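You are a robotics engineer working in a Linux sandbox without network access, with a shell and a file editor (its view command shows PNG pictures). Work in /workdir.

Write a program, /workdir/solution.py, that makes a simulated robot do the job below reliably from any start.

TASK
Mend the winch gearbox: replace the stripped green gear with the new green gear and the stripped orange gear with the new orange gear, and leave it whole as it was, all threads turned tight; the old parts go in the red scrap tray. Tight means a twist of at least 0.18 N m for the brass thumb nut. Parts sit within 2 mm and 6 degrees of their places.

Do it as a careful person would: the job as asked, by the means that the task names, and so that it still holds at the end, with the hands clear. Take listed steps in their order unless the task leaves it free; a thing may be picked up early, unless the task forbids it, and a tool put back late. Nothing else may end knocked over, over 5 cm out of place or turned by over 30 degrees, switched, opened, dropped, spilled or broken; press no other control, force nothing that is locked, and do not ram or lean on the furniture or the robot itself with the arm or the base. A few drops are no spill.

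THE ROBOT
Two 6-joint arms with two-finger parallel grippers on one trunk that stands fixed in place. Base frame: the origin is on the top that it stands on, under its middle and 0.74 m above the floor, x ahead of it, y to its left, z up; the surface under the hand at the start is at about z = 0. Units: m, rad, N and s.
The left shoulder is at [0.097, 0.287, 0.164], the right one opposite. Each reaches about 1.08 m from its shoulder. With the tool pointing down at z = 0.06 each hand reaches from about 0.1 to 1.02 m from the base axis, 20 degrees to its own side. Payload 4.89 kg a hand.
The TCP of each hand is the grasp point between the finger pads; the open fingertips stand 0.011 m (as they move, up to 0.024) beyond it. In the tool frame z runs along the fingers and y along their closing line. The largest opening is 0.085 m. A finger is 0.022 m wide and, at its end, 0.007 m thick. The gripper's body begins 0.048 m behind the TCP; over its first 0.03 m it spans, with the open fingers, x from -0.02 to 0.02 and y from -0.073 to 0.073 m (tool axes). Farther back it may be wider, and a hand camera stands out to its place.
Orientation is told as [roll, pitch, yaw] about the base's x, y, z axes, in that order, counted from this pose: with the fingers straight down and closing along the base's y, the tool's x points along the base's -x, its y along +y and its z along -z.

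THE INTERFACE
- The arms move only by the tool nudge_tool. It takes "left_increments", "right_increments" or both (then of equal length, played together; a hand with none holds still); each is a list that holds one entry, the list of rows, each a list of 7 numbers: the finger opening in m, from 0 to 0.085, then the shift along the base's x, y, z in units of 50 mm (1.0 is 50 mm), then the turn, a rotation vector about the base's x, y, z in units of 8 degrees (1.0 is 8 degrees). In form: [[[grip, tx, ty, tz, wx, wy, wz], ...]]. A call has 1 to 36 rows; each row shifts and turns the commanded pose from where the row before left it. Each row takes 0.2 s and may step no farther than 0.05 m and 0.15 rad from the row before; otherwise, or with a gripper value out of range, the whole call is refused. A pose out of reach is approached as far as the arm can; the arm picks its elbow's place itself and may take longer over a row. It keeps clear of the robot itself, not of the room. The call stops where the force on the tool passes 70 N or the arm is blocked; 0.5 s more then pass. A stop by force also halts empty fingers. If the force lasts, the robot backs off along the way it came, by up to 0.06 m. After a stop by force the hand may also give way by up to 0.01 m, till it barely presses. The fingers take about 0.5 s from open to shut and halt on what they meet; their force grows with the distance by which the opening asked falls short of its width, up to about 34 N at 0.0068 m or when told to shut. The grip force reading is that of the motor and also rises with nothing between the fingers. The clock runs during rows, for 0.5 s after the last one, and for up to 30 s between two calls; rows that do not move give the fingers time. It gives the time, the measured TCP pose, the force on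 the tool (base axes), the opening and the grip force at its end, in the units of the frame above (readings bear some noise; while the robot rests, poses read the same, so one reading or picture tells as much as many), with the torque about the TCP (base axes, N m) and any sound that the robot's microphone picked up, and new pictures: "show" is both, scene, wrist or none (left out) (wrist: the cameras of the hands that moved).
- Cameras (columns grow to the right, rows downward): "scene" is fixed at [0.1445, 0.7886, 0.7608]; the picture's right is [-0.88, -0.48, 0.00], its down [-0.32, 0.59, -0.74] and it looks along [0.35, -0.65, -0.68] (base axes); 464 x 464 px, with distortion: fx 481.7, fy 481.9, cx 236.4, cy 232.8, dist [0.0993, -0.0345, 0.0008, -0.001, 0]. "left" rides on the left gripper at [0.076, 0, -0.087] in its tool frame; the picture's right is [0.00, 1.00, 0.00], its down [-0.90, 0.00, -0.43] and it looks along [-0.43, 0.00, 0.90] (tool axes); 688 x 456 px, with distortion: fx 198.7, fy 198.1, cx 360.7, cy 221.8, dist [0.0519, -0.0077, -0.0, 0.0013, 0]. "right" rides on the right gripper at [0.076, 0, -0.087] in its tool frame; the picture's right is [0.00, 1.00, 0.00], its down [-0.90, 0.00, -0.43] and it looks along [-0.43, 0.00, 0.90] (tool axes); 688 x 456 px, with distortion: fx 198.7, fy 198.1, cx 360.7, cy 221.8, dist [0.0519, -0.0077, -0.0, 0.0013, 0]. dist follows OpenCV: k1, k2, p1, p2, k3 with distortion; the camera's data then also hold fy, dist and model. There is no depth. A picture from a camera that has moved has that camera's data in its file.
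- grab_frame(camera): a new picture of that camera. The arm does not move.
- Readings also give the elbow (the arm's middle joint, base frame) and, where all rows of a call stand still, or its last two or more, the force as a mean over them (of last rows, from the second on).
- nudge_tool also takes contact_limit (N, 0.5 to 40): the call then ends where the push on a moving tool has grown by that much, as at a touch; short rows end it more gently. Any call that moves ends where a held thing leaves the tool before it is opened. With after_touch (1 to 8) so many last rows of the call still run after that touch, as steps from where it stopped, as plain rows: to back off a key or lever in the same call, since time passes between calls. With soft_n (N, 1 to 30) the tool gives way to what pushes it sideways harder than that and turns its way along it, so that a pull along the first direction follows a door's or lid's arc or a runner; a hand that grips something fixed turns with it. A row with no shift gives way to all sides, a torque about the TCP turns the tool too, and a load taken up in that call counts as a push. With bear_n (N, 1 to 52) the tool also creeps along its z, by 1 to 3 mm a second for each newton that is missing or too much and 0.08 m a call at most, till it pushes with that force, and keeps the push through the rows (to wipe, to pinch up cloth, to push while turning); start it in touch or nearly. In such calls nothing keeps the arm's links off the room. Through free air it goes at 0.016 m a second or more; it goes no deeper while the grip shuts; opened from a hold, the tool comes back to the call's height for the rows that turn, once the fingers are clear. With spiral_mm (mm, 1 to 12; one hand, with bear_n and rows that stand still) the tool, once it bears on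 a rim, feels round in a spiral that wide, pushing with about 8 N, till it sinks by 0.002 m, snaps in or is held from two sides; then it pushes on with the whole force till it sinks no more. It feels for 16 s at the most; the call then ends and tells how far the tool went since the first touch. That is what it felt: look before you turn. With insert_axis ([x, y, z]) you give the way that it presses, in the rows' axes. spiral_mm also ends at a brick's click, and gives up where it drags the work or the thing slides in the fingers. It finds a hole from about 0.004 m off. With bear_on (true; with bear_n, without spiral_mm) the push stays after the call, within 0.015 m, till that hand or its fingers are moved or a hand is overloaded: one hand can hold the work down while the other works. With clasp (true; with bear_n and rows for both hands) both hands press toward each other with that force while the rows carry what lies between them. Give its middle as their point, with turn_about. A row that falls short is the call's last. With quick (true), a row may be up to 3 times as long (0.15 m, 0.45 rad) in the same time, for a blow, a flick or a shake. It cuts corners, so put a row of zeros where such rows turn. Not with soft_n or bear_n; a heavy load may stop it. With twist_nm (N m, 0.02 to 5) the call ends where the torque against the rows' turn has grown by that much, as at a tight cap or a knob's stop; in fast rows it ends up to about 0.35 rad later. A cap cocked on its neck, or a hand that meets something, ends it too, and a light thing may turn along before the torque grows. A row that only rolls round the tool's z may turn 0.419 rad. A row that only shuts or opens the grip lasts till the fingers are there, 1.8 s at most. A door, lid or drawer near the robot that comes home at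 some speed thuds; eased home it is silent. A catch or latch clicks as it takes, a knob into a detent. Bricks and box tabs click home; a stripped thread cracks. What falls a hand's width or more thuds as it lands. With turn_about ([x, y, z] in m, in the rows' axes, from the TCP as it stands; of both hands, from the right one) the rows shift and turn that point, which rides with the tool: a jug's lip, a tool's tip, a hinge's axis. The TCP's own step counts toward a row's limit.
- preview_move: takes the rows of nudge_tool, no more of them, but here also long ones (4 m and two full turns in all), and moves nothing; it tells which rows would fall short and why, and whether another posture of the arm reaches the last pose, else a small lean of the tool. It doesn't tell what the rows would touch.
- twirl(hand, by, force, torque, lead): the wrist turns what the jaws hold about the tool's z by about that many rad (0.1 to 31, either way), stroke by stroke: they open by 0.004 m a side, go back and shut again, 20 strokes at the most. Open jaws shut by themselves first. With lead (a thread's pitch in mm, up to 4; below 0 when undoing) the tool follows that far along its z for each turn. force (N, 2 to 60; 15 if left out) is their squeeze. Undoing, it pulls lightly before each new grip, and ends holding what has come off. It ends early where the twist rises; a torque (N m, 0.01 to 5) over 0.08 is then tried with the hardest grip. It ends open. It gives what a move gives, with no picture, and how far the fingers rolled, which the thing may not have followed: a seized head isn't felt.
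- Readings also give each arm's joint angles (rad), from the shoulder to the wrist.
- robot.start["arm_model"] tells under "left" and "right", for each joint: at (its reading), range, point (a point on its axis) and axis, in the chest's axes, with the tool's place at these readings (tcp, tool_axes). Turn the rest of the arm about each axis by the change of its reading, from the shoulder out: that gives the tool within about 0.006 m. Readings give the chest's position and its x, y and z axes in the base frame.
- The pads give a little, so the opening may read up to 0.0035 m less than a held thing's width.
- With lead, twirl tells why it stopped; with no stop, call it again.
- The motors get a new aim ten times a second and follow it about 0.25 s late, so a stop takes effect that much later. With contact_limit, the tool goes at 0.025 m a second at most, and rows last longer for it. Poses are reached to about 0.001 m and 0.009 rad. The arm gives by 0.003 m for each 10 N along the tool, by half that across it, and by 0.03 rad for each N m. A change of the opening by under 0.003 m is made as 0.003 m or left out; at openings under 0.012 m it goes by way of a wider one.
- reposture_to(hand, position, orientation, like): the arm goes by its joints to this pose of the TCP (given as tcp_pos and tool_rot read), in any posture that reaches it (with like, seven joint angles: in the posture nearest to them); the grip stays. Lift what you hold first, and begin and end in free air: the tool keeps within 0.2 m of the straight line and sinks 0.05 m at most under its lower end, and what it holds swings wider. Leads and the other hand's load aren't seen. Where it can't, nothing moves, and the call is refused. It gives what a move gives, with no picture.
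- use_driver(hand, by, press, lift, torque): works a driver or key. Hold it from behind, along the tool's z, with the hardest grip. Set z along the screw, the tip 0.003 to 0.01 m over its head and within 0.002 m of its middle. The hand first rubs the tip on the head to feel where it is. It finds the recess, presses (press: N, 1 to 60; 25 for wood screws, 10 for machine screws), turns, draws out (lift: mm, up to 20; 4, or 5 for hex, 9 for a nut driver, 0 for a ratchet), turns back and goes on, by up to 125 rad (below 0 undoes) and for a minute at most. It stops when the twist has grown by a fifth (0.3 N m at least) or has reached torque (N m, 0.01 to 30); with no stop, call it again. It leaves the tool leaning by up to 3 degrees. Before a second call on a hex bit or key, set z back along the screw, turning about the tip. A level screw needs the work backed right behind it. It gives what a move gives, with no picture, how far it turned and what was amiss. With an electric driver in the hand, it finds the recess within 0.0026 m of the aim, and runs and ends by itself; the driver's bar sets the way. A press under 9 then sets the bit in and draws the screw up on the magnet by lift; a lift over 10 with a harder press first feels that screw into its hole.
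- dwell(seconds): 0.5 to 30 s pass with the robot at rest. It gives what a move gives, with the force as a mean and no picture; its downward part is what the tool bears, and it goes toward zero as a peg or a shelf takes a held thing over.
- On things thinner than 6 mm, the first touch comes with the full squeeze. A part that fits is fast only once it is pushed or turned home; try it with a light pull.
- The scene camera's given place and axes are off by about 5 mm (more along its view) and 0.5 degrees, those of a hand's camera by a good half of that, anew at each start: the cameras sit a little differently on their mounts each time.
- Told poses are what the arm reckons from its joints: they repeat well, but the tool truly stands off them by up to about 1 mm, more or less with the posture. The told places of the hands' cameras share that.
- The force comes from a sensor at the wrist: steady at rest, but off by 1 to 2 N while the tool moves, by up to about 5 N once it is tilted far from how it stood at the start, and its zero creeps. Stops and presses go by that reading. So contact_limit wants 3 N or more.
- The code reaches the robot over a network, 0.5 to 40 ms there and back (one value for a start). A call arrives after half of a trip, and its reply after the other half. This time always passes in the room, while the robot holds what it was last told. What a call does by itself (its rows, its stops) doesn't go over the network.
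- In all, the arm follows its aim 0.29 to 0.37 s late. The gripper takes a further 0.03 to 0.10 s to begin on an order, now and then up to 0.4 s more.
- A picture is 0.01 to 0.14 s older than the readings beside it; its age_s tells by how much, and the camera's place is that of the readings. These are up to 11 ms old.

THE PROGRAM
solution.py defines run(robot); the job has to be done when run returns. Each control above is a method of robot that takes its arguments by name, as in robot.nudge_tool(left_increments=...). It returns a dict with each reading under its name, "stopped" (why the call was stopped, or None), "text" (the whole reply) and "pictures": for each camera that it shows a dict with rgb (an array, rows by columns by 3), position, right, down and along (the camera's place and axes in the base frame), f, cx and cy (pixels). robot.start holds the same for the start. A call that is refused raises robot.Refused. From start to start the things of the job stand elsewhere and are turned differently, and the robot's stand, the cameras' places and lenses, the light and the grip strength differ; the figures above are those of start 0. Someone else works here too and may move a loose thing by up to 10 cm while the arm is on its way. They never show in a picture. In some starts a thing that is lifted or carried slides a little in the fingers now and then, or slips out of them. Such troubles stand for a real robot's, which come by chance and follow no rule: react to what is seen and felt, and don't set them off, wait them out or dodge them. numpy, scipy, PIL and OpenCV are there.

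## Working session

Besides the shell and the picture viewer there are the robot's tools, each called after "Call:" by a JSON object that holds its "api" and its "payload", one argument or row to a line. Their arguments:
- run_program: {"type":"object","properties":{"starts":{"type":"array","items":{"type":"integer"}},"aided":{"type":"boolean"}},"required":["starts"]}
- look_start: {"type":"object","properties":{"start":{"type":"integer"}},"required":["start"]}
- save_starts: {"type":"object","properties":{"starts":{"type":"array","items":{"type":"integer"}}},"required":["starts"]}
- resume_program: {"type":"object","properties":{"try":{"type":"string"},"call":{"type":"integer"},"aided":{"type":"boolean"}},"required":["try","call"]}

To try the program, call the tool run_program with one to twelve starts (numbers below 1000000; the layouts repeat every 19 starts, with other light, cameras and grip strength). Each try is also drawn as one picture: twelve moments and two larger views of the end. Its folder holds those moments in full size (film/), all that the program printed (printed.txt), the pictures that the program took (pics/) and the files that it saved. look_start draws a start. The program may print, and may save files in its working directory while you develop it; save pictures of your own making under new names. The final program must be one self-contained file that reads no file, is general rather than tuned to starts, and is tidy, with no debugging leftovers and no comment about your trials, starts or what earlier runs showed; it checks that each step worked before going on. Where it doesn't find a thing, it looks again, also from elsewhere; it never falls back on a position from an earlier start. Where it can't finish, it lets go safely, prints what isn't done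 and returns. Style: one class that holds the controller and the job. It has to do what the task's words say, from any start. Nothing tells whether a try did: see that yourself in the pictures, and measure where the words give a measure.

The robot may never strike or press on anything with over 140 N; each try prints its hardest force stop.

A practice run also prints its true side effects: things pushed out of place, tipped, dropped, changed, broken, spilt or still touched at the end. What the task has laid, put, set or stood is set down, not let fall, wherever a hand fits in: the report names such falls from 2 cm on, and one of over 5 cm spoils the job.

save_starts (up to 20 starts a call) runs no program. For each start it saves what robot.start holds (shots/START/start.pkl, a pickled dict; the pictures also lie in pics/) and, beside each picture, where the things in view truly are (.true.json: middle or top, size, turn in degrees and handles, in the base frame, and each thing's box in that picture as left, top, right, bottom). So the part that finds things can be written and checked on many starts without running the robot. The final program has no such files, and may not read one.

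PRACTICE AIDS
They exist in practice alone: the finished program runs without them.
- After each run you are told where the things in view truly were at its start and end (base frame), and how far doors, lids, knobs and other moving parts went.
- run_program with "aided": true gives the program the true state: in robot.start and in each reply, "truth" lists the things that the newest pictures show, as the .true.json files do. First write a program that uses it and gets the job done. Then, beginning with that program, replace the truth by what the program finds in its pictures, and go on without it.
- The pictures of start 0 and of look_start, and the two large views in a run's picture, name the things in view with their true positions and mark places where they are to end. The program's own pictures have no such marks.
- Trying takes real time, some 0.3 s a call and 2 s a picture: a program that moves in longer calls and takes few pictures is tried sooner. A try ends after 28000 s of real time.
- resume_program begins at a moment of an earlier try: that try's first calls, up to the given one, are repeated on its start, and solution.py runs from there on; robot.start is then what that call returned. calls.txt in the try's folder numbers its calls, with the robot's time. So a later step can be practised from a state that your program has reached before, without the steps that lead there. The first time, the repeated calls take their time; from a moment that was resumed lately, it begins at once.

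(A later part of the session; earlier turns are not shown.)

```bash
cd /workdir; grep -B2 -A2 -h "held thing" runs/00[5-9]*/printed.txt | cut -c1-260; echo; grep -n -B12 -A25 "torque grew" runs/009_start0/printed.txt | cut -c1-170 | head -70
```

```text
     T brass thumb nut [0.33, 0.174, 0.084] -164.0 0 [0.077, 0.092]
     T brass thumb nut [0.33, -0.005, 0.078] -90.0 0 [0.071, 0.086]
 t=104.4 r [0.3303, 0.1738, 0.14] [-0.004, 0.002, 1.571] F [-0.1, 0.1, -0.6] M [-0.01, -0.01, -0.03] op 0.016 0.2 STOP:stopped in row 1 (right hand): the held thing left the tool; the commanded pose is now the measured one
 t=105.9 r [0.2004, 0.0497, 0.14] [-0.005, -0.003, 1.571] F [0.8, -0.2, -0.1] M [0.04, 0.11, -0.01] op 0.0201 0.0 
 t=107.4 r [0.1999, 0.05, 0.0349] [-0.002, 0.002, 1.571] F [-0.5, 0.2, -0.3] M [-0.03, -0.07, 0.01] op 0.0201 0.1 
--
     T brass thumb nut [0.33, 0.174, 0.084] -164.0 0 [0.077, 0.092]
     T brass thumb nut [0.33, -0.005, 0.084] -172.0 0 [0.077, 0.092]
 t=212.5 r [0.3306, -0.0053, 0.1398] [-0.004, 0.0, 1.567] F [-0.3, 0.1, -0.6] M [-0.01, -0.05, -0.02] op 0.0189 0.0 STOP:stopped in row 1 (right hand): the held thing left the tool; the commanded pose is now the measured one
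 t=213.8 r [0.2002, -0.0202, 0.1403] [-0.009, 0.0, 1.567] F [-0.1, -0.3, -0.5] M [0.06, -0.01, -0.02] op 0.0189 0.1 
 t=215.2 r [0.2003, -0.0201, 0.0352] [-0.004, 0.002, 1.568] F [0.6, -0.1, -0.8] M [0.01, 0.1, 0.01] op 0.0189 0.0 

56- t=470.9 r [0.3294, 0.1743, 0.1039] [0.001, 0.0, 2.309] F [0.0, -1.1, -0.3] M [0.18, 0.01, -0.01] op 0.0308 0.1 
57- t=471.8 r [0.3294, 0.1742, 0.1037] [-0.005, 0.002, 2.3] F [0.0, -0.9, -0.1] M [0.15, 0.0, -0.01] op 0.0308 0.0 
58- t=478.8 r [0.3294, 0.1741, 0.103] [-0.002, -0.004, 2.306] F [-0.3, -0.5, 0.4] M [0.08, -0.05, -0.02] op 0.0313 0.0 
59- t=479.7 r [0.3294, 0.1742, 0.1029] [0.0, 0.005, 2.297] F [-0.8, -0.8, 0.1] M [0.13, -0.12, -0.02] op 0.0313 0.1 
60- t=487.0 r [0.3299, 0.1744, 0.1033] [0.0, 0.005, 2.304] F [-0.8, -0.3, -0.5] M [0.05, -0.1, -0.02] op 0.0316 0.2 
61- t=487.8 r [0.3298, 0.1745, 0.1033] [0.0, 0.005, 2.3] F [-0.9, -0.5, -0.5] M [0.08, -0.11, -0.02] op 0.0316 0.1 
62- t=494.9 r [0.3294, 0.1741, 0.1024] [0.002, -0.005, 2.3] F [-0.5, 0.4, 0.2] M [-0.04, -0.06, -0.02] op 0.0313 0.1 
63- t=495.8 r [0.3293, 0.1741, 0.1024] [-0.003, 0.005, 2.3] F [0.1, 0.0, -0.3] M [0.03, 0.03, -0.02] op 0.0313 0.1 
64- t=502.4 r [0.3302, 0.1744, 0.1016] [0.0, 0.001, 2.302] F [-0.5, -0.2, -0.1] M [0.06, -0.07, -0.02] op 0.0316 0.1 
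65- t=503.3 r [0.3295, 0.1742, 0.1024] [0.0, 0.001, 2.3] F [0.2, -0.2, -0.4] M [0.05, 0.03, -0.02] op 0.0316 0.0 
66- t=510.3 r [0.3295, 0.1741, 0.1014] [0.0, 0.0, 2.304] F [-0.4, 0.0, -0.4] M [0.04, -0.06, -0.01] op 0.0313 0.0 
67- t=511.2 r [0.3294, 0.1741, 0.1014] [0.0, 0.0, 2.3] F [-0.4, 0.0, -0.4] M [0.03, -0.05, -0.01] op 0.0313 0.1 
68: t=515.9 r [0.3295, 0.1741, 0.1011] [0.002, 0.0, 1.595] F [-1.2, -0.2, -0.4] M [0.11, -0.08, -0.12] op 0.0252 20.8 STOP:stopped in row 16 (right hand): the torque grew
69-     T brass thumb nut [0.33, 0.174, 0.078] -29.0 0 [0.071, 0.086]
70-     T brass thumb nut [0.2, -0.021, 0.008] -1.0 0 [0.0, 0.015]
71- t=516.9 r [0.3295, 0.1742, 0.1011] [0.002, 0.0, 1.616] F [-0.9, -0.2, -0.2] M [0.06, -0.13, -0.02] op 0.0316 0.1 
72- t=518.6 r [0.3295, 0.1742, 0.0972] [0.003, 0.0, 2.309] F [-0.4, -0.5, 0.3] M [0.1, -0.05, -0.02] op 0.0316 0.0 
73- t=519.7 r [0.3295, 0.1742, 0.0974] [0.003, 0.0, 2.309] F [-0.4, -0.4, 0.1] M [0.1, -0.05, -0.03] op 0.026 33.8 
74- t=520.5 r [0.3295, 0.1742, 0.0974] [0.003, 0.0, 2.295] F [-0.7, -0.3, 0.0] M [0.04, -0.07, 0.09] op 0.026 33.7 
75- t=521.4 r [0.3295, 0.1742, 0.0974] [0.003, 0.0, 2.279] F [-0.3, 0.4, 0.2] M [-0.04, -0.08, 0.08] op 0.026 33.9 
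76- t=522.3 r [0.3295, 0.1742, 0.0973] [0.002, 0.002, 2.257] F [-1.2, 0.1, 0.4] M [0.06, -0.18, 0.12] op 0.026 34.2 
77- t=523.1 r [0.3295, 0.1742, 0.0973] [0.0, 0.0, 2.243] F [-0.8, 0.4, 0.7] M [0.07, -0.16, 0.13] op 0.026 34.0 
78- t=524.0 r [0.3294, 0.1742, 0.0973] [-0.001, 0.002, 2.227] F [0.1, -0.4, 1.2] M [0.03, -0.02, 0.16] op 0.026 33.7 
79- t=524.9 r [0.3294, 0.1742, 0.0973] [0.0, 0.002, 2.209] F [0.0, -0.5, 0.5] M [0.15, -0.01, 0.17] op 0.026 33.9 
80- t=525.7 r [0.3294, 0.1742, 0.0973] [0.0, 0.002, 2.192] F [-0.2, -0.5, 0.5] M [0.12, -0.04, 0.16] op 0.026 33.8 
81- t=526.6 r [0.3294, 0.1743, 0.0973] [-0.002, 0.002, 2.175] F [-0.4, -1.1, 0.9] M [0.17, -0.04, 0.15] op 0.0257 33.9 
82- t=527.4 r [0.3294, 0.1743, 0.0973] [-0.002, 0.002, 2.157] F [0.1, -0.6, 0.4] M [0.19, 0.01, 0.11] op 0.0257 33.6 
83- t=528.3 r [0.3294, 0.1743, 0.0973] [-0.002, 0.002, 2.14] F [0.4, -1.4, 0.3] M [0.24, 0.02, 0.15] op 0.0257 33.8 
84- t=529.2 r [0.3293, 0.1744, 0.0973] [-0.002, 0.002, 2.12] F [-0.5, -0.8, 0.8] M [0.18, -0.07, 0.11] op 0.0257 33.1 
85- t=530.0 r [0.3293, 0.1744, 0.0973] [-0.002, 0.002, 2.102] F [0.0, -0.6, 0.1] M [0.16, -0.06, 0.1] op 0.0257 33.9 
86- t=530.9 r [0.3293, 0.1744, 0.0973] [-0.002, 0.001, 2.087] F [-0.2, -1.4, 0.8] M [0.19, -0.01, 0.1] op 0.0257 33.7 
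87- t=531.8 r [0.3293, 0.1744, 0.0973] [-0.002, 0.002, 2.065] F [-0.4, -1.0, 0.2] M [0.14, -0.05, 0.05] op 0.0257 33.6 
88- t=532.6 r [0.3293, 0.1744, 0.0973] [-0.002, 0.002, 2.051] F [-0.1, -0.6, 1.0] M [0.03, 0.01, 0.08] op 0.0257 33.6 
89- t=533.5 r [0.3293, 0.1745, 0.0973] [-0.002, 0.002, 2.031] F [-0.4, -0.3, 0.3] M [0.17, -0.05, 0.12] op 0.0252 33.9 
90- t=534.4 r [0.3293, 0.1745, 0.0973] [-0.002, 0.002, 2.018] F [-0.8, -0.5, 0.5] M [0.15, -0.08, 0.12] op 0.0252 34.0 
91- t=535.2 r [0.3293, 0.1745, 0.0973] [-0.002, 0.002, 2.0] F [-0.5, -0.6, 1.5] M [0.09, -0.02, 0.15] op 0.0252 34.3 
92- t=536.1 r [0.3293, 0.1745, 0.0973] [0.0, 0.002, 1.984] F [-0.8, -0.8, 1.2] M [0.13, -0.09, 0.17] op 0.0252 34.0 
93- t=537.0 r [0.3293, 0.1746, 0.0973] [-0.002, 0.002, 1.962] F [-0.2, -0.2, 0.3] M [0.06, -0.05, 0.17] op 0.0252 33.9 
--
139- t=621.5 r [0.3298, -0.0048, 0.1003] [-0.003, 0.0, 2.302] F [-1.1, -1.1, 0.0] M [0.18, -0.14, -0.01] op 0.0308 0.1 
140- t=622.4 r [0.3288, -0.0053, 0.1011] [-0.004, 0.0, 2.299] F [-0.7, -1.0, 0.0] M [0.18, -0.09, -0.01] op 0.0308 0.0 
141- t=629.0 r [0.3294, -0.0052, 0.1] [0.004, -0.005, 2.304] F [0.0, -0.8, -0.1] M [0.16, 0.02, -0.02] op 0.0308 0.1 
142- t=629.9 r [0.3293, -0.0052, 0.1] [-0.003, 0.005, 2.304] F [-0.3, -1.2, -0.6] M [0.19, -0.03, -0.02] op 0.0308 0.1 
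143- t=636.2 r [0.3295, -0.005, 0.0994] [0.0, 0.002, 2.308] F [-0.2, -0.5, 0.1] M [0.09, -0.01, -0.02] op 0.0308 0.0 
144- t=637.0 r [0.3299, -0.006, 0.0994] [0.0, 0.002, 2.299] F [-0.9, 0.0, 0.4] M [0.02, -0.11, -0.02] op 0.0308 0.0 
145- t=643.9 r [0.3295, -0.0054, 0.099] [-0.005, 0.0, 2.302] F [-1.2, -0.9, 0.4] M [0.17, -0.16, -0.02] op 0.0313 0.1 
146- t=644.8 r [0.3295, -0.0054, 0.0988] [0.003, -0.002, 2.301] F [-0.8, -0.9, 0.4] M [0.15, -0.09, -0.03] op 0.0313 0.0 
147- t=651.2 r [0.3302, -0.0048, 0.0985] [0.005, 0.0, 2.303] F [-0.5, -0.3, -0.2] M [0.07, -0.06, -0.03] op 0.0308 0.0 
148- t=652.1 r [0.3295, -0.0052, 0.0984] [-0.004, 0.002, 2.3] F [-0.9, -0.4, 0.4] M [0.09, -0.11, -0.04] op 0.0308 0.0 
149- t=660.0 r [0.3297, -0.0046, 0.0978] [0.0, 0.0, 2.301] F [-0.7, -1.2, -0.3] M [0.2, -0.08, -0.01] op 0.0313 0.1 
150- t=660.8 r [0.3302, -0.0056, 0.0988] [0.0, 0.0, 2.307] F [-1.1, -1.1, -0.4] M [0.19, -0.14, -0.03] op 0.0313 0.0 
151: t=665.7 r [0.3296, -0.0051, 0.0983] [-0.003, 0.0, 2.185] F [-0.7, 0.2, -0.2] M [0.01, -0.1, -0.09] op 0.0252 20.3 STOP:stopped in row 14 (right hand): the torque gre
152-     T brass thumb nut [0.33, 0.174, 0.078] -45.0 0 [0.071, 0.086]
153-     T brass thumb nut [0.33, -0.005, 0.078] 36.0 0 [0.071, 0.086]
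154- t=666.8 r [0.3296, -0.0051, 0.0983] [-0.004, 0.0, 2.197] F [-1.4, 0.2, 0.3] M [0.0, -0.19, -0.02] op 0.0316 0.0 
155- t=667.7 r [0.3297, -0.0052, 0.0971] [-0.003, 0.0, 2.308] F [-0.4, -0.8, 0.3] M [0.15, -0.04, -0.03] op 0.0316 0.1 
156- t=680.3 r [0.3296, -0.0047, 0.097] [-0.003, 0.004, 1.855] F [-0.8, -1.2, -0.2] M [0.2, -0.09, -0.02] op 0.0384 0.0 STOP:the twist at the wrist rose to the torque ask
157-     >> fingers rolled : 0.14
158-     >> strokes : 2
159-     T brass thumb nut [0.33, -0.005, 0.078] 16.0 0 [0.071, 0.086]
160- t=681.6 r [0.3294, -0.0046, 0.1404] [0.002, -0.002, 1.572] F [-0.6, -0.6, -0.6] M [0.11, -0.08, -0.05] op 0.0411 0.1 
```

```bash
cd /workdir; sed -n 93,112p runs/009_start0/printed.txt | cut -c1-150; ls runs/009_start0; grep -h "T brass" runs/009_start0/printed.txt | head -30
```

```text
 t=537.0 r [0.3293, 0.1746, 0.0973] [-0.002, 0.002, 1.962] F [-0.2, -0.2, 0.3] M [0.06, -0.05, 0.17] op 0.0252 33.9 
 t=537.8 r [0.3293, 0.1746, 0.0973] [-0.002, 0.003, 1.948] F [-1.1, -0.5, 0.0] M [0.12, -0.23, 0.19] op 0.0252 33.4 
 t=538.7 r [0.3294, 0.1745, 0.0973] [-0.002, 0.002, 1.928] F [-1.0, 3.0, 0.1] M [0.02, -0.01, 0.2] op 0.0252 33.6 
 t=539.5 r [0.3294, 0.1744, 0.0973] [-0.002, 0.0, 1.916] F [0.0, -1.2, 0.4] M [0.15, -0.05, 0.21] op 0.0252 33.8 
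 t=540.4 r [0.3294, 0.1745, 0.0973] [0.0, 0.002, 1.897] F [0.2, -0.8, 0.6] M [0.22, -0.13, 0.28] op 0.0252 33.4 
 t=541.3 r [0.3294, 0.1745, 0.0973] [0.0, 0.002, 1.876] F [0.2, -1.0, 0.2] M [0.24, 0.03, 0.25] op 0.0252 33.7 
 t=542.1 r [0.3294, 0.1745, 0.0973] [0.0, 0.002, 1.866] F [-1.0, -2.2, 1.3] M [0.18, -0.21, 0.23] op 0.0252 34.0 
 t=543.0 r [0.3294, 0.1745, 0.0973] [0.0, 0.002, 1.845] F [0.2, -1.7, 2.3] M [0.1, 0.03, 0.29] op 0.0252 33.8 
 t=543.9 r [0.3294, 0.1746, 0.0973] [0.0, 0.002, 1.826] F [-0.7, -1.0, 0.2] M [0.24, 0.01, 0.24] op 0.0252 33.3 
 t=544.7 r [0.3294, 0.1746, 0.0973] [0.0, 0.0, 1.812] F [-1.2, -1.4, 0.6] M [0.13, -0.25, 0.3] op 0.0252 33.9 
 t=545.6 r [0.3294, 0.1746, 0.0973] [0.0, 0.001, 1.792] F [-0.9, -0.8, 1.1] M [0.14, 0.03, 0.29] op 0.0252 34.4 
     T brass thumb nut [0.33, 0.174, 0.078] -45.0 0 [0.071, 0.086]
     T brass thumb nut [0.2, -0.021, 0.008] -1.0 0 [0.0, 0.015]
 t=546.7 r [0.3294, 0.1746, 0.0972] [0.0, 0.0, 1.782] F [-0.4, -1.0, 0.2] M [0.17, -0.06, -0.01] op 0.0313 0.1 
 t=547.7 r [0.3291, 0.1743, 0.1403] [0.0, 0.0, 1.576] F [-0.5, -1.0, -0.4] M [0.17, -0.06, -0.03] op 0.0313 0.1 
 t=549.6 r [0.2, -0.0208, 0.1403] [-0.002, -0.004, 1.576] F [-0.7, -0.3, -0.4] M [0.08, -0.09, -0.03] op 0.0405 0.1 
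 t=550.9 r [0.1996, -0.0207, 0.05] [0.0, 0.002, 1.576] F [-0.4, -0.1, 0.4] M [0.05, -0.05, -0.01] op 0.0405 0.0 
 t=552.1 r [0.1998, -0.0205, 0.0269] [0.0, 0.0, 1.576] F [0.4, 0.0, 0.3] M [0.03, 0.05, 0.0] op 0.0405 0.0 
 t=553.2 r [0.1997, -0.0205, 0.0269] [0.0, 0.0, 1.576] F [0.0, -0.3, 0.4] M [0.07, 0.04, 0.0] op 0.0252 33.5 
     T brass thumb nut [0.2, -0.021, 0.008] 0.0 2 [0.0, 0.016]
calls.txt
f001_right_bar.pkl
f002_right_bar.pkl
f003_right_barhover.pkl
f004_right_bartouch.pkl
f005_right_bartouch.pkl
f006_right_bardone.pkl
f007_right_nut.pkl
f008_right_nuthover.pkl
f009_right_nuttouch.pkl
f010_right_nutturn.pkl
f011_right_s.pkl
f012_right_s.pkl
f013_right_s.pkl
f014_right_s.pkl
f015_right_t.pkl
f016_right_nut.pkl
f017_right_nuthover.pkl
f018_right_nuttouch.pkl
f019_right_nutturn.pkl
f020_right_s.pkl
f021_right_s.pkl
f022_right_s.pkl
f023_right_s.pkl
f024_right_t.pkl
film
film.png
pics
printed.txt
solution.py
     T brass thumb nut [0.201, 0.05, 0.008] -38.0 2 [0.0, 0.016]
     T brass thumb nut [0.2, -0.021, 0.008] -1.0 0 [0.0, 0.015]
     T brass thumb nut [0.33, 0.174, 0.097] 4.0 2 [0.089, 0.105]
     T brass thumb nut [0.2, -0.021, 0.008] -1.0 0 [0.0, 0.015]
     T brass thumb nut [0.33, 0.174, 0.09] 4.0 2 [0.082, 0.099]
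     T brass thumb nut [0.2, -0.021, 0.008] -1.0 0 [0.0, 0.015]
     T brass thumb nut [0.33, 0.174, 0.084] -79.0 0 [0.077, 0.092]
     T brass thumb nut [0.2, -0.021, 0.008] -1.0 0 [0.0, 0.015]
     T brass thumb nut [0.33, 0.174, 0.084] 114.0 0 [0.076, 0.091]
     T brass thumb nut [0.2, -0.021, 0.008] -1.0 0 [0.0, 0.015]
     T brass thumb nut [0.33, 0.174, 0.083] -50.0 0 [0.076, 0.091]
     T brass thumb nut [0.2, -0.021, 0.008] -1.0 0 [0.0, 0.015]
     T brass thumb nut [0.33, 0.174, 0.083] 144.0 0 [0.075, 0.09]
     T brass thumb nut [0.2, -0.021, 0.008] -1.0 0 [0.0, 0.015]
     T brass thumb nut [0.33, 0.174, 0.078] -29.0 0 [0.071, 0.086]
     T brass thumb nut [0.2, -0.021, 0.008] -1.0 0 [0.0, 0.015]
     T brass thumb nut [0.33, 0.174, 0.078] -45.0 0 [0.071, 0.086]
     T brass thumb nut [0.2, -0.021, 0.008] -1.0 0 [0.0, 0.015]
     T brass thumb nut [0.2, -0.021, 0.008] 0.0 2 [0.0, 0.016]
     T brass thumb nut [0.33, -0.006, 0.097] 41.0 2 [0.089, 0.105]
     T brass thumb nut [0.33, -0.005, 0.084] 41.0 0 [0.077, 0.092]
     T brass thumb nut [0.33, -0.005, 0.084] -43.0 0 [0.077, 0.092]
     T brass thumb nut [0.33, -0.005, 0.084] 151.0 0 [0.076, 0.091]
     T brass thumb nut [0.33, -0.005, 0.083] -13.0 0 [0.076, 0.091]
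     T brass thumb nut [0.33, -0.005, 0.083] 178.0 0 [0.075, 0.09]
     T brass thumb nut [0.33, 0.174, 0.078] -45.0 0 [0.071, 0.086]
     T brass thumb nut [0.33, -0.005, 0.078] 36.0 0 [0.071, 0.086]
     T brass thumb nut [0.33, -0.005, 0.078] 16.0 0 [0.071, 0.086]
```

```bash
cd /workdir; ls; ls dev runs; cat dev/vis.py
```

```text
dev
pics
runs
shots
solution.py
start0
dev:
base.py
geo.py
mont.py
t_cal.py
t_parts.py
vis.py

runs:
002_start0
003_start0
004_start0
005_start0
006_start0
007_start0
008_start0
009_start0
010_start0
011_start10
012_start23
012_start30
012_start35
012_start41
012_start48
012_start51
from types import SimpleNamespace
import cv2, numpy as np
from scipy.optimize import least_squares
from scipy.spatial.transform import Rotation

LIGHT = np.array([1.0, 1.0, 1.0]) / 3
DARK = np.array([-1.0, 0.0, 0.0])
GREEN = np.array([-0.72, 1.0, -0.28])
ORANGE = np.array([1.0, -0.5, -0.5])
BLUE = np.array([-0.6, -0.3, 0.6])
BRASS = np.array([0.0, 1.0, -1.0])
RED = np.array([0.7, -0.7, 0.0])

def frame(pose):
    """4x4 matrix of [x, y, z, tilt about x, tilt about y, spin]; the tilts are in the parent's axes."""
    matrix = np.eye(4)
    matrix[:3, :3] = Rotation.from_rotvec([pose[3], pose[4], 0]).as_matrix() @ Rotation.from_euler("z", pose[5]).as_matrix()
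    matrix[:3, 3] = pose[:3]
    return matrix

def apply(matrix, points):
    return np.asarray(points) @ matrix[:3, :3].T + matrix[:3, 3]

def edge(corners, tint, count, wall=0.0):
    """Outline rows (point, outward normal, wall height, tint) along a line that has the face on its left."""
    corners = np.asarray(corners, float)
    lengths = np.r_[0, np.cumsum(np.linalg.norm(np.diff(corners, axis=0), axis=1))]
    along = (np.arange(count) + 0.5) / count * lengths[-1]
    points = np.column_stack([np.interp(along, lengths, corners[:, k]) for k in range(3)])
    way = np.diff(corners, axis=0)[np.searchsorted(lengths, along) - 1]
    normals = np.column_stack([way[:, 1], -way[:, 0], np.zeros(count)])
    normals /= np.linalg.norm(normals, axis=1, keepdims=True)
    return np.column_stack([points, normals, np.full(count, wall), np.tile(tint, (count, 1))])

def circle(x, y, z, radius, tint, count, wall=0.0):
    angles = np.linspace(0, 2 * np.pi, count + 1)
    radius = radius / np.cos(np.pi / count)
    return edge(np.column_stack([x + radius * np.cos(angles), y + radius * np.sin(angles), np.full(count + 1, z)]), tint, count, wall)

def rectangle(x0, x1, y0, y1, z, tint, count, wall=0.0):
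    return edge([[x0, y0, z], [x1, y0, z], [x1, y1, z], [x0, y1, z], [x0, y0, z]], tint, count, wall)

def teeth(tint, root=0.0211, tip=0.0255, wr=0.30, wt=0.08):
    pitch = 2 * np.pi / 24
    shape = [(-wr, root), (-wt, tip), (wt, tip), (wr, root)]
    corners = [[r * np.cos((k + a) * pitch), r * np.sin((k + a) * pitch), 0.008] for k in range(24) for a, r in shape]
    return edge(corners + corners[:1], tint, 240)

class V:
    def project(self, view, points, mount=None):
        camera = view.hand @ (self.mount if mount is None else mount)
        local = (points - camera[:3, 3]) @ camera[:3, :3]
        depth = np.maximum(local[..., 2], 1e-3)
        x, y = local[..., 0] / depth, local[..., 1] / depth
        r2 = np.minimum(x * x + y * y, 6.0)
        k1, k2, p1, p2, k3 = view.lens["dist"]
        radial = 1 + r2 * (k1 + r2 * (k2 + r2 * k3))
        u = x * radial + 2 * p1 * x * y + p2 * (r2 + 2 * x * x)
        v = y * radial + p1 * (r2 + 2 * y * y) + 2 * p2 * x * y
        return np.stack([view.lens["f"] * u + view.lens["cx"], view.lens["fy"] * v + view.lens["cy"]], -1)

    def visible(self, view, points):
        pixels = self.project(view, points)
        seen = np.all((pixels > 3) & (pixels < np.array(view.rgb.shape[1::-1]) - 4), -1)
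        eye = self.mount[:3, 3]
        ray = apply(np.linalg.inv(view.hand), points) - eye
        tip = -np.interp(view.opening, [0.025, 0.052, 0.085], [0.0237, 0.0205, 0.0107])
        for side in (-0.012, 0.012):
            share = (side - eye[0]) / np.maximum(ray[..., 0], 1e-6)
            y, z = np.abs(eye[1] + share * ray[..., 1]), eye[2] + share * ray[..., 2] - tip
            finger = (z > -0.002) & (y > view.opening / 2 - 0.001) & (y < view.opening / 2 + 0.012 + 1.1 * z)
            seen &= (share > 1) | ~(finger | (z > 0.055))
        return seen

    def sample(self, view, pixels):
        return cv2.remap(view.rgb, pixels.astype(np.float32), None, cv2.INTER_LINEAR, borderMode=cv2.BORDER_REPLICATE)

    def silhouette(self, view, outline, matrix):
        """The outline's points in its own frame, moved to the foot of every wall that faces the camera."""
        eye = apply(np.linalg.inv(matrix) @ view.hand, self.mount[:3, 3])
        facing = np.sum((eye - outline[:, :3]) * outline[:, 3:6], 1) > 0
        return outline[:, :3] - np.outer(facing * outline[:, 6], [0, 0, 1])

    def contrast(self, view, outline, matrix, shifts, gap):
        points = apply(matrix, self.silhouette(view, outline, matrix)) + shifts[:, None]
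        step = gap * outline[:, 3:6] @ matrix[:3, :3].T
        change = self.sample(view, self.project(view, points - step)) - self.sample(view, self.project(view, points + step))
        return np.sum(change * outline[:, 7:], -1), self.visible(view, points)

    def scan(self, view, outline, pose, reach, step, spins=(0.0,), parent=np.eye(4)):
        xs, ys = (np.arange(-r, r + 1e-9, step) for r in np.broadcast_to(reach, 2))
        shifts = np.array([[x, y, 0] for x in xs for y in ys])
        best = (-np.inf, None)
        for spin in spins:
            turned = np.add(pose, [0, 0, 0, 0, 0, spin])
            change, seen = self.contrast(view, outline, parent @ frame(turned), shifts @ parent[:3, :3].T, step)
            scores = np.sum(np.clip(change / 0.15, -1, 1) * seen, 1) / np.maximum(seen.sum(1), 0.4 * len(outline))
            k = scores.argmax()
            if scores[k] > best[0]:
                best = (scores[k], turned + np.r_[shifts[k], 0, 0, 0])
        return best

    def edges(self, view, outline, matrix, reach):
        local = self.silhouette(view, outline, matrix)
        points = apply(matrix, local)
        pixels = self.project(view, points)
        outward = outline[:, 3:6] @ matrix[:3, :3].T
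        across = self.project(view, points + 1e-4 * np.cross(matrix[:3, 2], outward)) - pixels
        normals = across[:, ::-1] * [1, -1] / np.linalg.norm(across, axis=1, keepdims=True)
        normals *= np.sign(np.sum(normals * (self.project(view, points + 1e-4 * outward) - pixels), 1))[:, None]
        offsets = np.arange(-reach - 1, reach + 1.01, 0.5)
        profile = self.sample(view, pixels[:, None] + offsets[:, None] * normals[:, None])
        drop = profile[:, :-2] - profile[:, 2:]
        strength = np.linalg.norm(drop, axis=2)
        left, middle, right = strength[:, :-2], strength[:, 1:-1], strength[:, 2:]
        usable = (middle > left) & (middle >= right) & (middle > 0.03) & (np.sum(drop[:, 1:-1] * outline[:, None, 7:], 2) > 0.008)
        offsets = offsets[2:-2] + 0.25 * (right - left) / np.maximum(2 * middle - left - right, 1e-9)
        merit = usable * np.sqrt(middle) * np.exp(-0.5 * (offsets / reach) ** 2)
        rows, best = np.arange(len(points)), merit.argmax(1)
        keep = usable[rows, best] & self.visible(view, points)
        return local[keep], normals[keep], (pixels + offsets[rows, best, None] * normals)[keep], keep

    def fit(self, views, outline, pose, slack, parent=np.eye(4), mount_slack=np.zeros(6), reaches=(3.0, 2.0, 1.5)):
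        slack = np.r_[slack, mount_slack]
        free, first, change = slack > 0, self.mount, np.zeros(12)
        def unpack(values):
            change[free] = values * slack[free]
            return parent @ frame(pose + change[:6]), first @ frame(change[6:])
        def misses(values):
            matrix, mount = unpack(values)
            return np.concatenate([np.sum((self.project(view, apply(matrix, local), mount) - pixels) * normals, 1)
                                   for view, (local, normals, pixels, _) in zip(views, found)] + [values * 0.5])
        values = np.zeros(free.sum())
        for reach in reaches:
            matrix, self.mount = unpack(values)
            found = [self.edges(view, outline, matrix, reach) for view in views]
            values = least_squares(misses, values, loss="cauchy", f_scale=reach / 4, max_nfev=15).x
        matrix, self.mount = unpack(values)
        self.found, self.res = found, misses(values)
        seen = sum(self.visible(view, apply(matrix, outline[:, :3])).sum() for view in views)
        return pose + change[:6], np.sum(np.abs(self.res[:-len(values)]) < 0.6) / max(seen, 0.25 * len(outline))

import pickle, glob
def load(f, white=None):
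    d = pickle.load(open(glob.glob(f)[0], 'rb')); h, c = list(d['pictures'].items())[0]; s = d['state']
    hand = np.eye(4); hand[:3, :3] = Rotation.from_euler('xyz', s[h + '_tool_rot']).as_matrix(); hand[:3, 3] = s[h + '_tcp_pos']
    cam = np.eye(4); cam[:3, :3] = Rotation.from_matrix(np.column_stack([c['right'], c['down'], c['along']])).as_matrix(); cam[:3, 3] = c['position']
    v = SimpleNamespace(raw=c['rgb'], rgb=cv2.GaussianBlur(c['rgb'].astype('f4'), (0, 0), 0.6), lens=c, hand=hand, opening=s[h + '_opening'], told=np.linalg.inv(hand) @ cam, truth={t['name']: t for t in d.get('truth', [])})
    if white is not None: v.rgb /= white
    return v
def draw(s, v, outline, matrix, z=3, pad=12):
    im = cv2.resize(v.raw, None, fx=z, fy=z, interpolation=cv2.INTER_CUBIC)
    P = apply(matrix, s.silhouette(v, outline, matrix)); uv = s.project(v, P); ok = s.visible(v, P)
    for p, k in zip(uv, ok): cv2.circle(im, tuple(np.int32(((p + 0.5) * z - 0.5) * 16)), 14, (0, 255, 255) if k else (255, 0, 255), -1, cv2.LINE_AA, 4)
    a = np.maximum((uv.min(0) - pad) * z, 0).astype(int); b = ((uv.max(0) + pad) * z).astype(int)
    return im[a[1]:b[1], a[0]:b[0]]
def sheet(ims, W=1900, p='/tmp/m.png'):
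    rows = [[]]
    for i in ims:
        if i.size == 0: continue
        if sum(j.shape[1] for j in rows[-1]) + i.shape[1] > W and rows[-1]: rows.append([])
        rows[-1].append(i[:, :W])
    out = []
    for r in rows:
        h = max(i.shape[0] for i in r); o = np.hstack([cv2.copyMakeBorder(i, 0, h - i.shape[0], 0, 0, 0) for i in r]); out.append(cv2.copyMakeBorder(o, 0, 0, 0, W - o.shape[1], 0))
    cv2.imwrite(p, np.vstack(out)[:, :, ::-1])
```

```bash
cd /workdir; cat dev/t_cal.py; echo ------; cat dev/t_parts.py; echo ------; cat dev/base.py
```

```text
import sys,time; sys.path.insert(0,'dev')
from vis import *
np.set_printoptions(precision=4,suppress=True,linewidth=200)
D0=dict(pu=0.118,pv0=-0.041,pv1=0.063,pz=0.006,su=0.1085,sv0=-0.032,sv1=0.053,sr=0.004,sz=0.007,nu=0.0897,nr=0.0122,nz=0.086,br=0.0032,bw=0.015,bz=0.071,p0=0.0232,pp=0.0362,hr=0.0035)
def model(D):
    d=SimpleNamespace(**D)
    parts=[rectangle(-d.pu,d.pu,d.pv0,d.pv1,d.pz,DARK,120,d.pz)]
    parts+=[circle(a*d.su,b,d.sz,d.sr,LIGHT,8) for a in(-1,1) for b in (d.sv0,d.sv1)]
    parts+=[circle(a*d.nu,0,d.nz,d.nr,BRASS,28,0.015) for a in(-1,1)]
    parts+=[circle(a*d.nu,0,d.nz,d.br,-BRASS,10) for a in(-1,1)]
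    parts+=[edge([[-a*0.075,-a*d.bw,d.bz],[a*0.075,-a*d.bw,d.bz]],-BRASS,24,0.005) for a in(-1,1)]
    return np.vstack(parts)
if __name__=='__main__':
  ims=[]
  for r in sorted(glob.glob('runs/012_*')):
    s=V(); v=load(r+'/f001*'); s.mount=v.told
    g=np.stack(np.meshgrid(np.arange(0.1,0.45,0.005),np.arange(-0.4,0.4,0.005),[0.]),-1)[:,:,0]
    white=np.median(s.sample(v,s.project(v,g)).reshape(-1,3),0); v.rgb/=white
    t=time.process_time()
    sc,p=s.scan(v,rectangle(-.118,.118,-.052,.052,0.006,DARK,24),[0.33,0,0,0,0,0],(0.2,0.35),0.01,np.radians(np.arange(0,180,6)))
    M=model(D0); c=[]
    for flip in (0,np.pi):
        q=p+[0,0,0,0,0,flip]; q[:3]=apply(frame(q),[0,-0.011,0]); c.append(s.scan(v,M[::2],q,0.012,0.003,np.radians([-4,-2,0,2,4])))
    sc2,p=max(c,key=lambda a:a[0]); t1=time.process_time()-t
    p,q=s.fit([v],M,p,[.01,.01,0,0,0,.05])
    print(r,'%.2f'%sc,[round(a[0],2) for a in c],p,'q %.2f'%q,v.truth['bearing bar']['centre'],'t %.1f'%t1)
    vs=[v]+[load(r+'/f00%d*'%k,white) for k in range(2,8)]
    t=time.process_time()
    p,q=s.fit(vs[:2],M,p,[.01,.01,0,0,0,.05],mount_slack=[.004]*3+[.005]*3,reaches=(4,3,2))
    p,q=s.fit(vs[:5],M,p,[.01,.01,0,0,0,.05],mount_slack=[.004]*3+[.005]*3,reaches=(10,7,5,3,2,1.5))
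    e=np.linalg.inv(v.told)@s.mount
    print('   cal',p[[0,1,5]],'q %.2f'%q,'mount',s.mount[:3,3],np.degrees(Rotation.from_matrix(e[:3,:3]).as_rotvec()),'t %.1f'%(time.process_time()-t))
    pickle.dump((s.mount,p,white),open(r+'/cal.pk','wb'))
    print('   per view mm',*['%s %.2f'%(np.round((a-p)[[0,1,5]]*[1e3,1e3,57.3],2),b) for a,b in (s.fit([w],M,p,[.01,.01,0,0,0,.05]) for w in vs)])
    if r[-2:] in ('35',): ims+=[draw(s,w,M,frame(p)) for w in vs[2:]]
  sheet(ims)
------
import sys,time; sys.path.insert(0,'dev')
from vis import *
from t_cal import model,D0
np.set_printoptions(precision=2,suppress=True,linewidth=200)
D=dict(D0); D.update(pu=0.1172,pv0=-0.0398,pv1=0.0637,pz=0.008,su=0.1074,sv0=-0.03,sv1=0.054,sz=0.0094,nu=0.0894,nr=0.0118,br=0.0026,bz=0.0707)
M=model(D)
s=V(); v=load('runs/002_start0/f001*'); s.mount=v.told
g=np.stack(np.meshgrid(np.arange(0.1,0.45,0.005),np.arange(-0.4,0.4,0.005),[0.]),-1)[:,:,0]
white=np.median(s.sample(v,s.project(v,g)).reshape(-1,3),0)
L=lambda f:load('runs/'+f+'*',white)
vs=[L('002_start0/f00%d'%k) for k in range(1,8)]
p,q=s.fit(vs,M,np.array([0.33,0.0846,0,0,0,np.pi/2]),[.01,.01,0,0,0,.05],mount_slack=[.004]*3+[.005]*3,reaches=(10,7,5,3,2,1.5))
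box=frame(p)
U=[1e3,1e3,1e3,57.3,57.3,57.3]
def gear(tint,top,hub): return np.vstack([teeth(tint),circle(0,0,top,0.0034,-tint,12)])
G={'g':gear(GREEN,.034,.0065),'o':gear(ORANGE,.025,.0065),'b':gear(BLUE,.016,.0145)}
NUT=np.vstack([circle(0,0,0.015,0.0118,BRASS,36,0.015),circle(0,0,0.015,0.003,-LIGHT,16)])
BAR=np.vstack([rectangle(-.1033,.1033,-.015,.015,0.0047,-BRASS,90,0.0047)]+[circle(u,0,0.0047,0.0034,BRASS-LIGHT,10) for u in(-.0893,-.0493,-.0131,.0231,.0893)]+[rectangle(.0335,.0635,-.006,.006,0.02,DARK,16,0.015)])
if __name__=='__main__':
    print(p*U,q,s.mount[:3,3]*1e3)
    ims=[]
    for f in ('007_start0/f010','007_start0/f011','007_start0/f012','007_start0/f013'):
        v=L(f); print(f,*[ (s.fit([v],circle(0,0,0,0.0055,BRASS+LIGHT,24),np.array([u,0,z,0,0,0]),[.002,.002,0,0,0,0],parent=box)[0][:2]*1e3) for u,z in((.0231,.031),(-.0131,.04),(-.0493,.049))])
    sp=np.radians(np.arange(0,15,2.5))
    for f,k,c in [('014','g',(0.217,0.138)),('015','g',(0.217,0.138)),('010','g',(0.217,0.138)),('020','o',(0.426,0.102)),('021','o',(0.426,0.102)),('010','o',(0.426,0.102)),('026','b',None),('027','b',None)]:
        v=L('007_start0/f'+f); c=v.hand[:2,3] if c is None else c
        sc,p0=s.scan(v,G[k][::2],[*c,0,0,0,0],0.006,0.001,sp); p,q=s.fit([v],G[k],p0,[.003,.003,0,0,0,.05],reaches=(2,1.5,1.5)); print('table',f,k,'%.2f'%sc,p*U,'%.2f'%q,'in hand',apply(np.linalg.inv(v.hand),p[:3])*1e3)
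        ims.append(draw(s,v,G[k],frame(p),4,6))
    for f,k,z in [('015','g',.0425),('016','g',.0425),('017','g',.0425),('018','g',.0425),('021','o',.0415),('022','o',.0415),('023','o',.0415),('024','o',.0415),('027','b',.0325),('028','b',.0325),('029','b',.0325),('030','b',.0325),('001','b',.0325),('002','b',.0325),('005','o',.0415),('008','g',.0425)]:
        v=L('007_start0/f'+f)
        sc,p0=s.scan(v,G[k][::2],[0,0,-z,0,0,0],(0.006,0.001),0.001,sp,parent=v.hand); p,q=s.fit([v],G[k],p0,[.003,.003,0,0,0,.05],parent=v.hand,reaches=(2,1.5,1.5))
        p2,q2=s.fit([v],G[k],p,[.003,.003,.003,0,0.1,.05],parent=v.hand,reaches=(2,1.5,1.5)); print('hand',f,k,'%.2f'%sc,p*U,'%.2f'%q,'free',p2*U,'%.2f'%q2,' vs box',apply(np.linalg.inv(box)@v.hand,p[:3])*1e3)
        if f in('016','022','028','005'): ims.append(draw(s,v,G[k],v.hand@frame(p2),4,6))
    for f in ('009_start0/f007','009_start0/f008','009_start0/f009','009_start0/f016','009_start0/f017','009_start0/f018','006_start0/f005','006_start0/f010'):
        v=L(f); sc,p0=s.scan(v,NUT,[0,0,-.0265,0,0,0],(0.006,0.001),0.001,parent=v.hand); p,q=s.fit([v],NUT,p0,[.003,.003,0,0,0,0],parent=v.hand,reaches=(2,1.5,1.5))
        p2,q2=s.fit([v],NUT,p,[.003,.003,.003,0,0.1,0],parent=v.hand,reaches=(2,1.5,1.5)); print('nut',f,'%.2f'%sc,p*U,'%.2f'%q,'free',p2*U,'%.2f'%q2,' vs box',apply(np.linalg.inv(box)@v.hand,p[:3])*1e3)
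        ims.append(draw(s,v,NUT,v.hand@frame(p2),5,6))
    for f in ('006_start0/f013','006_start0/f014','006_start0/f015','009_start0/f001','009_start0/f002','009_start0/f003','009_start0/f004','009_start0/f005'):
        v=L(f); sc,p0=s.scan(v,BAR,[-.0485,0,-.0315,0,0,0],(0.006,0.001),0.001,parent=v.hand); p,q=s.fit([v],BAR,p0,[.003,.003,0,0,0,.02],parent=v.hand,reaches=(3,2,1.5))
        p2,q2=s.fit([v],BAR,p,[.003,.003,.003,0,0.1,.02],parent=v.hand,reaches=(3,2,1.5)); print('bar',f,'%.2f'%sc,p*U,'%.2f'%q,'free',p2*U,'%.2f'%q2,' vs box',apply(np.linalg.inv(box)@v.hand,p2[:3])*1e3)
        if f[-1] in '23': ims.append(draw(s,v,BAR,v.hand@frame(p2),2,6))
    sheet(ims)
------
import numpy as np, cv2, pickle, time
from scipy.spatial.transform import Rotation as Rot
R0=np.diag([-1.,1,-1])
def rpy2R(r): return Rot.from_euler('xyz',r).as_matrix()@R0
class X:
    def __init__(s,robot):
        s.r=robot; s.last=robot.start; s.grip={'left':0.085,'right':0.085}; s.n=0; s.cp={}; s.cR={}
        if 'left_tcp_pos' not in s.last: s.last=robot.dwell(seconds=0.5)
        for h in s.grip:
            s.grip[h]=min(0.085,max(0,s.last[h+'_opening'])); s.sync(h)
            if s.last[h+'_grasp_force']>5: s.grip[h]=0.0
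    def sync(s,h): s.cp[h]=s.pos(h); s.cR[h]=s.rot(h)
    def pos(s,h): return np.array(s.last[h+'_tcp_pos'])
    def rot(s,h): return rpy2R(s.last[h+'_tool_rot'])
    def rows(s,h,p,R,g=None,v=0.045,w=0.14):
        g=s.grip[h] if g is None else g
        d=np.array(p)-s.cp[h]; rv=Rot.from_matrix(R@s.cR[h].T).as_rotvec()
        n=int(max(1,np.ceil(np.linalg.norm(d)/v),np.ceil(np.linalg.norm(rv)/w)))
        return [[g,*(d/n/0.05),*(np.degrees(rv/n)/8)] for _ in range(n)]
    def nudge(s,h,rows,**k):
        s.grip[h]=rows[-1][0]
        for i in range(0,len(rows),36):
            rr=np.array(rows[i:i+36],float)
            s.last=s.r.nudge_tool(**{h+'_increments':[rr.tolist()]},**k)
            s.rep(h); s.extra()
            d=rr[:,1:4].sum(0)*0.05
            if s.last['stopped'] or 'bear_n' in k:
                if np.linalg.norm(d)>1e-6 and 'bear_n' not in k and 'twist_nm' not in k:
                    u=d/np.linalg.norm(d); s.cp[h]=s.cp[h]+u*(u@(s.pos(h)-s.cp[h]))
                else: s.sync(h)
                if s.last['stopped']: break
            else:
                s.cp[h]=s.cp[h]+d
                for r in rr: s.cR[h]=Rot.from_rotvec(np.radians(r[4:]*8)).as_matrix()@s.cR[h]
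        return s.last
    def rep(s,h):
        l=s.last
        print(' t=%.1f'%l['clock'],h[0],l[h+'_tcp_pos'],l[h+'_tool_rot'],'F',l[h+'_contact_force'],'M',l[h+'_moment'],'op',l[h+'_opening'],l[h+'_grasp_force'],'STOP:'+str(l['stopped'])[:110] if l['stopped'] else '')
    def go(s,h,p,rpy=(0,0,0),g=None,v=0.045,w=0.14,**k):
        return s.nudge(h,s.rows(h,p,rpy2R(np.radians(rpy)),g,v,w),**k)
    def by(s,h,d,yaw=0,g=None,v=0.045,w=0.14,**k):
        return s.nudge(h,s.rows(h,s.cp[h]+d,Rot.from_euler('z',yaw,degrees=True).as_matrix()@s.cR[h],g,v,w),**k)
    def setgrip(s,h,g): return s.nudge(h,[[g,0,0,0,0,0,0]])
    def pic(s,c,tag=''):
        r=s.r.grab_frame(camera=c); s.n+=1
        d={k:v for k,v in r.items()}
        d['state']={k:v for k,v in s.last.items() if k!='pictures'}
        pickle.dump(d,open('f%03d_%s_%s.pkl'%(s.n,c,tag),'wb'))
        return r
    def call(s,name,h,**k):
        s.last=getattr(s.r,name)(**k); s.rep(h); s.extra(); return s.last
    def extra(s):
        for k,v in s.last.items():
            if not (k.startswith('left_') or k.startswith('right_') or k.startswith('chest') or k.startswith('stopped') or k in('text','clock','pictures','truth','stopped') or 'joints allow' in k): print('     >>',k,':',v)
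    def tr(s,r,*names):
        for t in r.get('truth',[]):
            if any(n in t['name'] for n in names): print('     T',t['name'],t.get('centre'),t.get('yaw'),t.get('tilt'),t.get('foot_top_z'))
    def strokes(s,h,n,deg,gc=0.02,go=0.031,lead=0.001,**k):
        m=int(np.ceil(abs(deg)/23.9)); rows=[]; wait=k.pop('wait',0)
        for i in range(n):
            rows+=[[gc,0,0,0,0,0,0]]+[[gc,0,0,lead*deg/360/m/0.05,0,0,deg/m/8]]*m+[[gc,0,0,0,0,0,0]]*wait+[[go,0,0,0,0,0,0]]+[[go,0,0,0,0,0,-deg/m/8]]*m
        return s.nudge(h,rows,**k)
```

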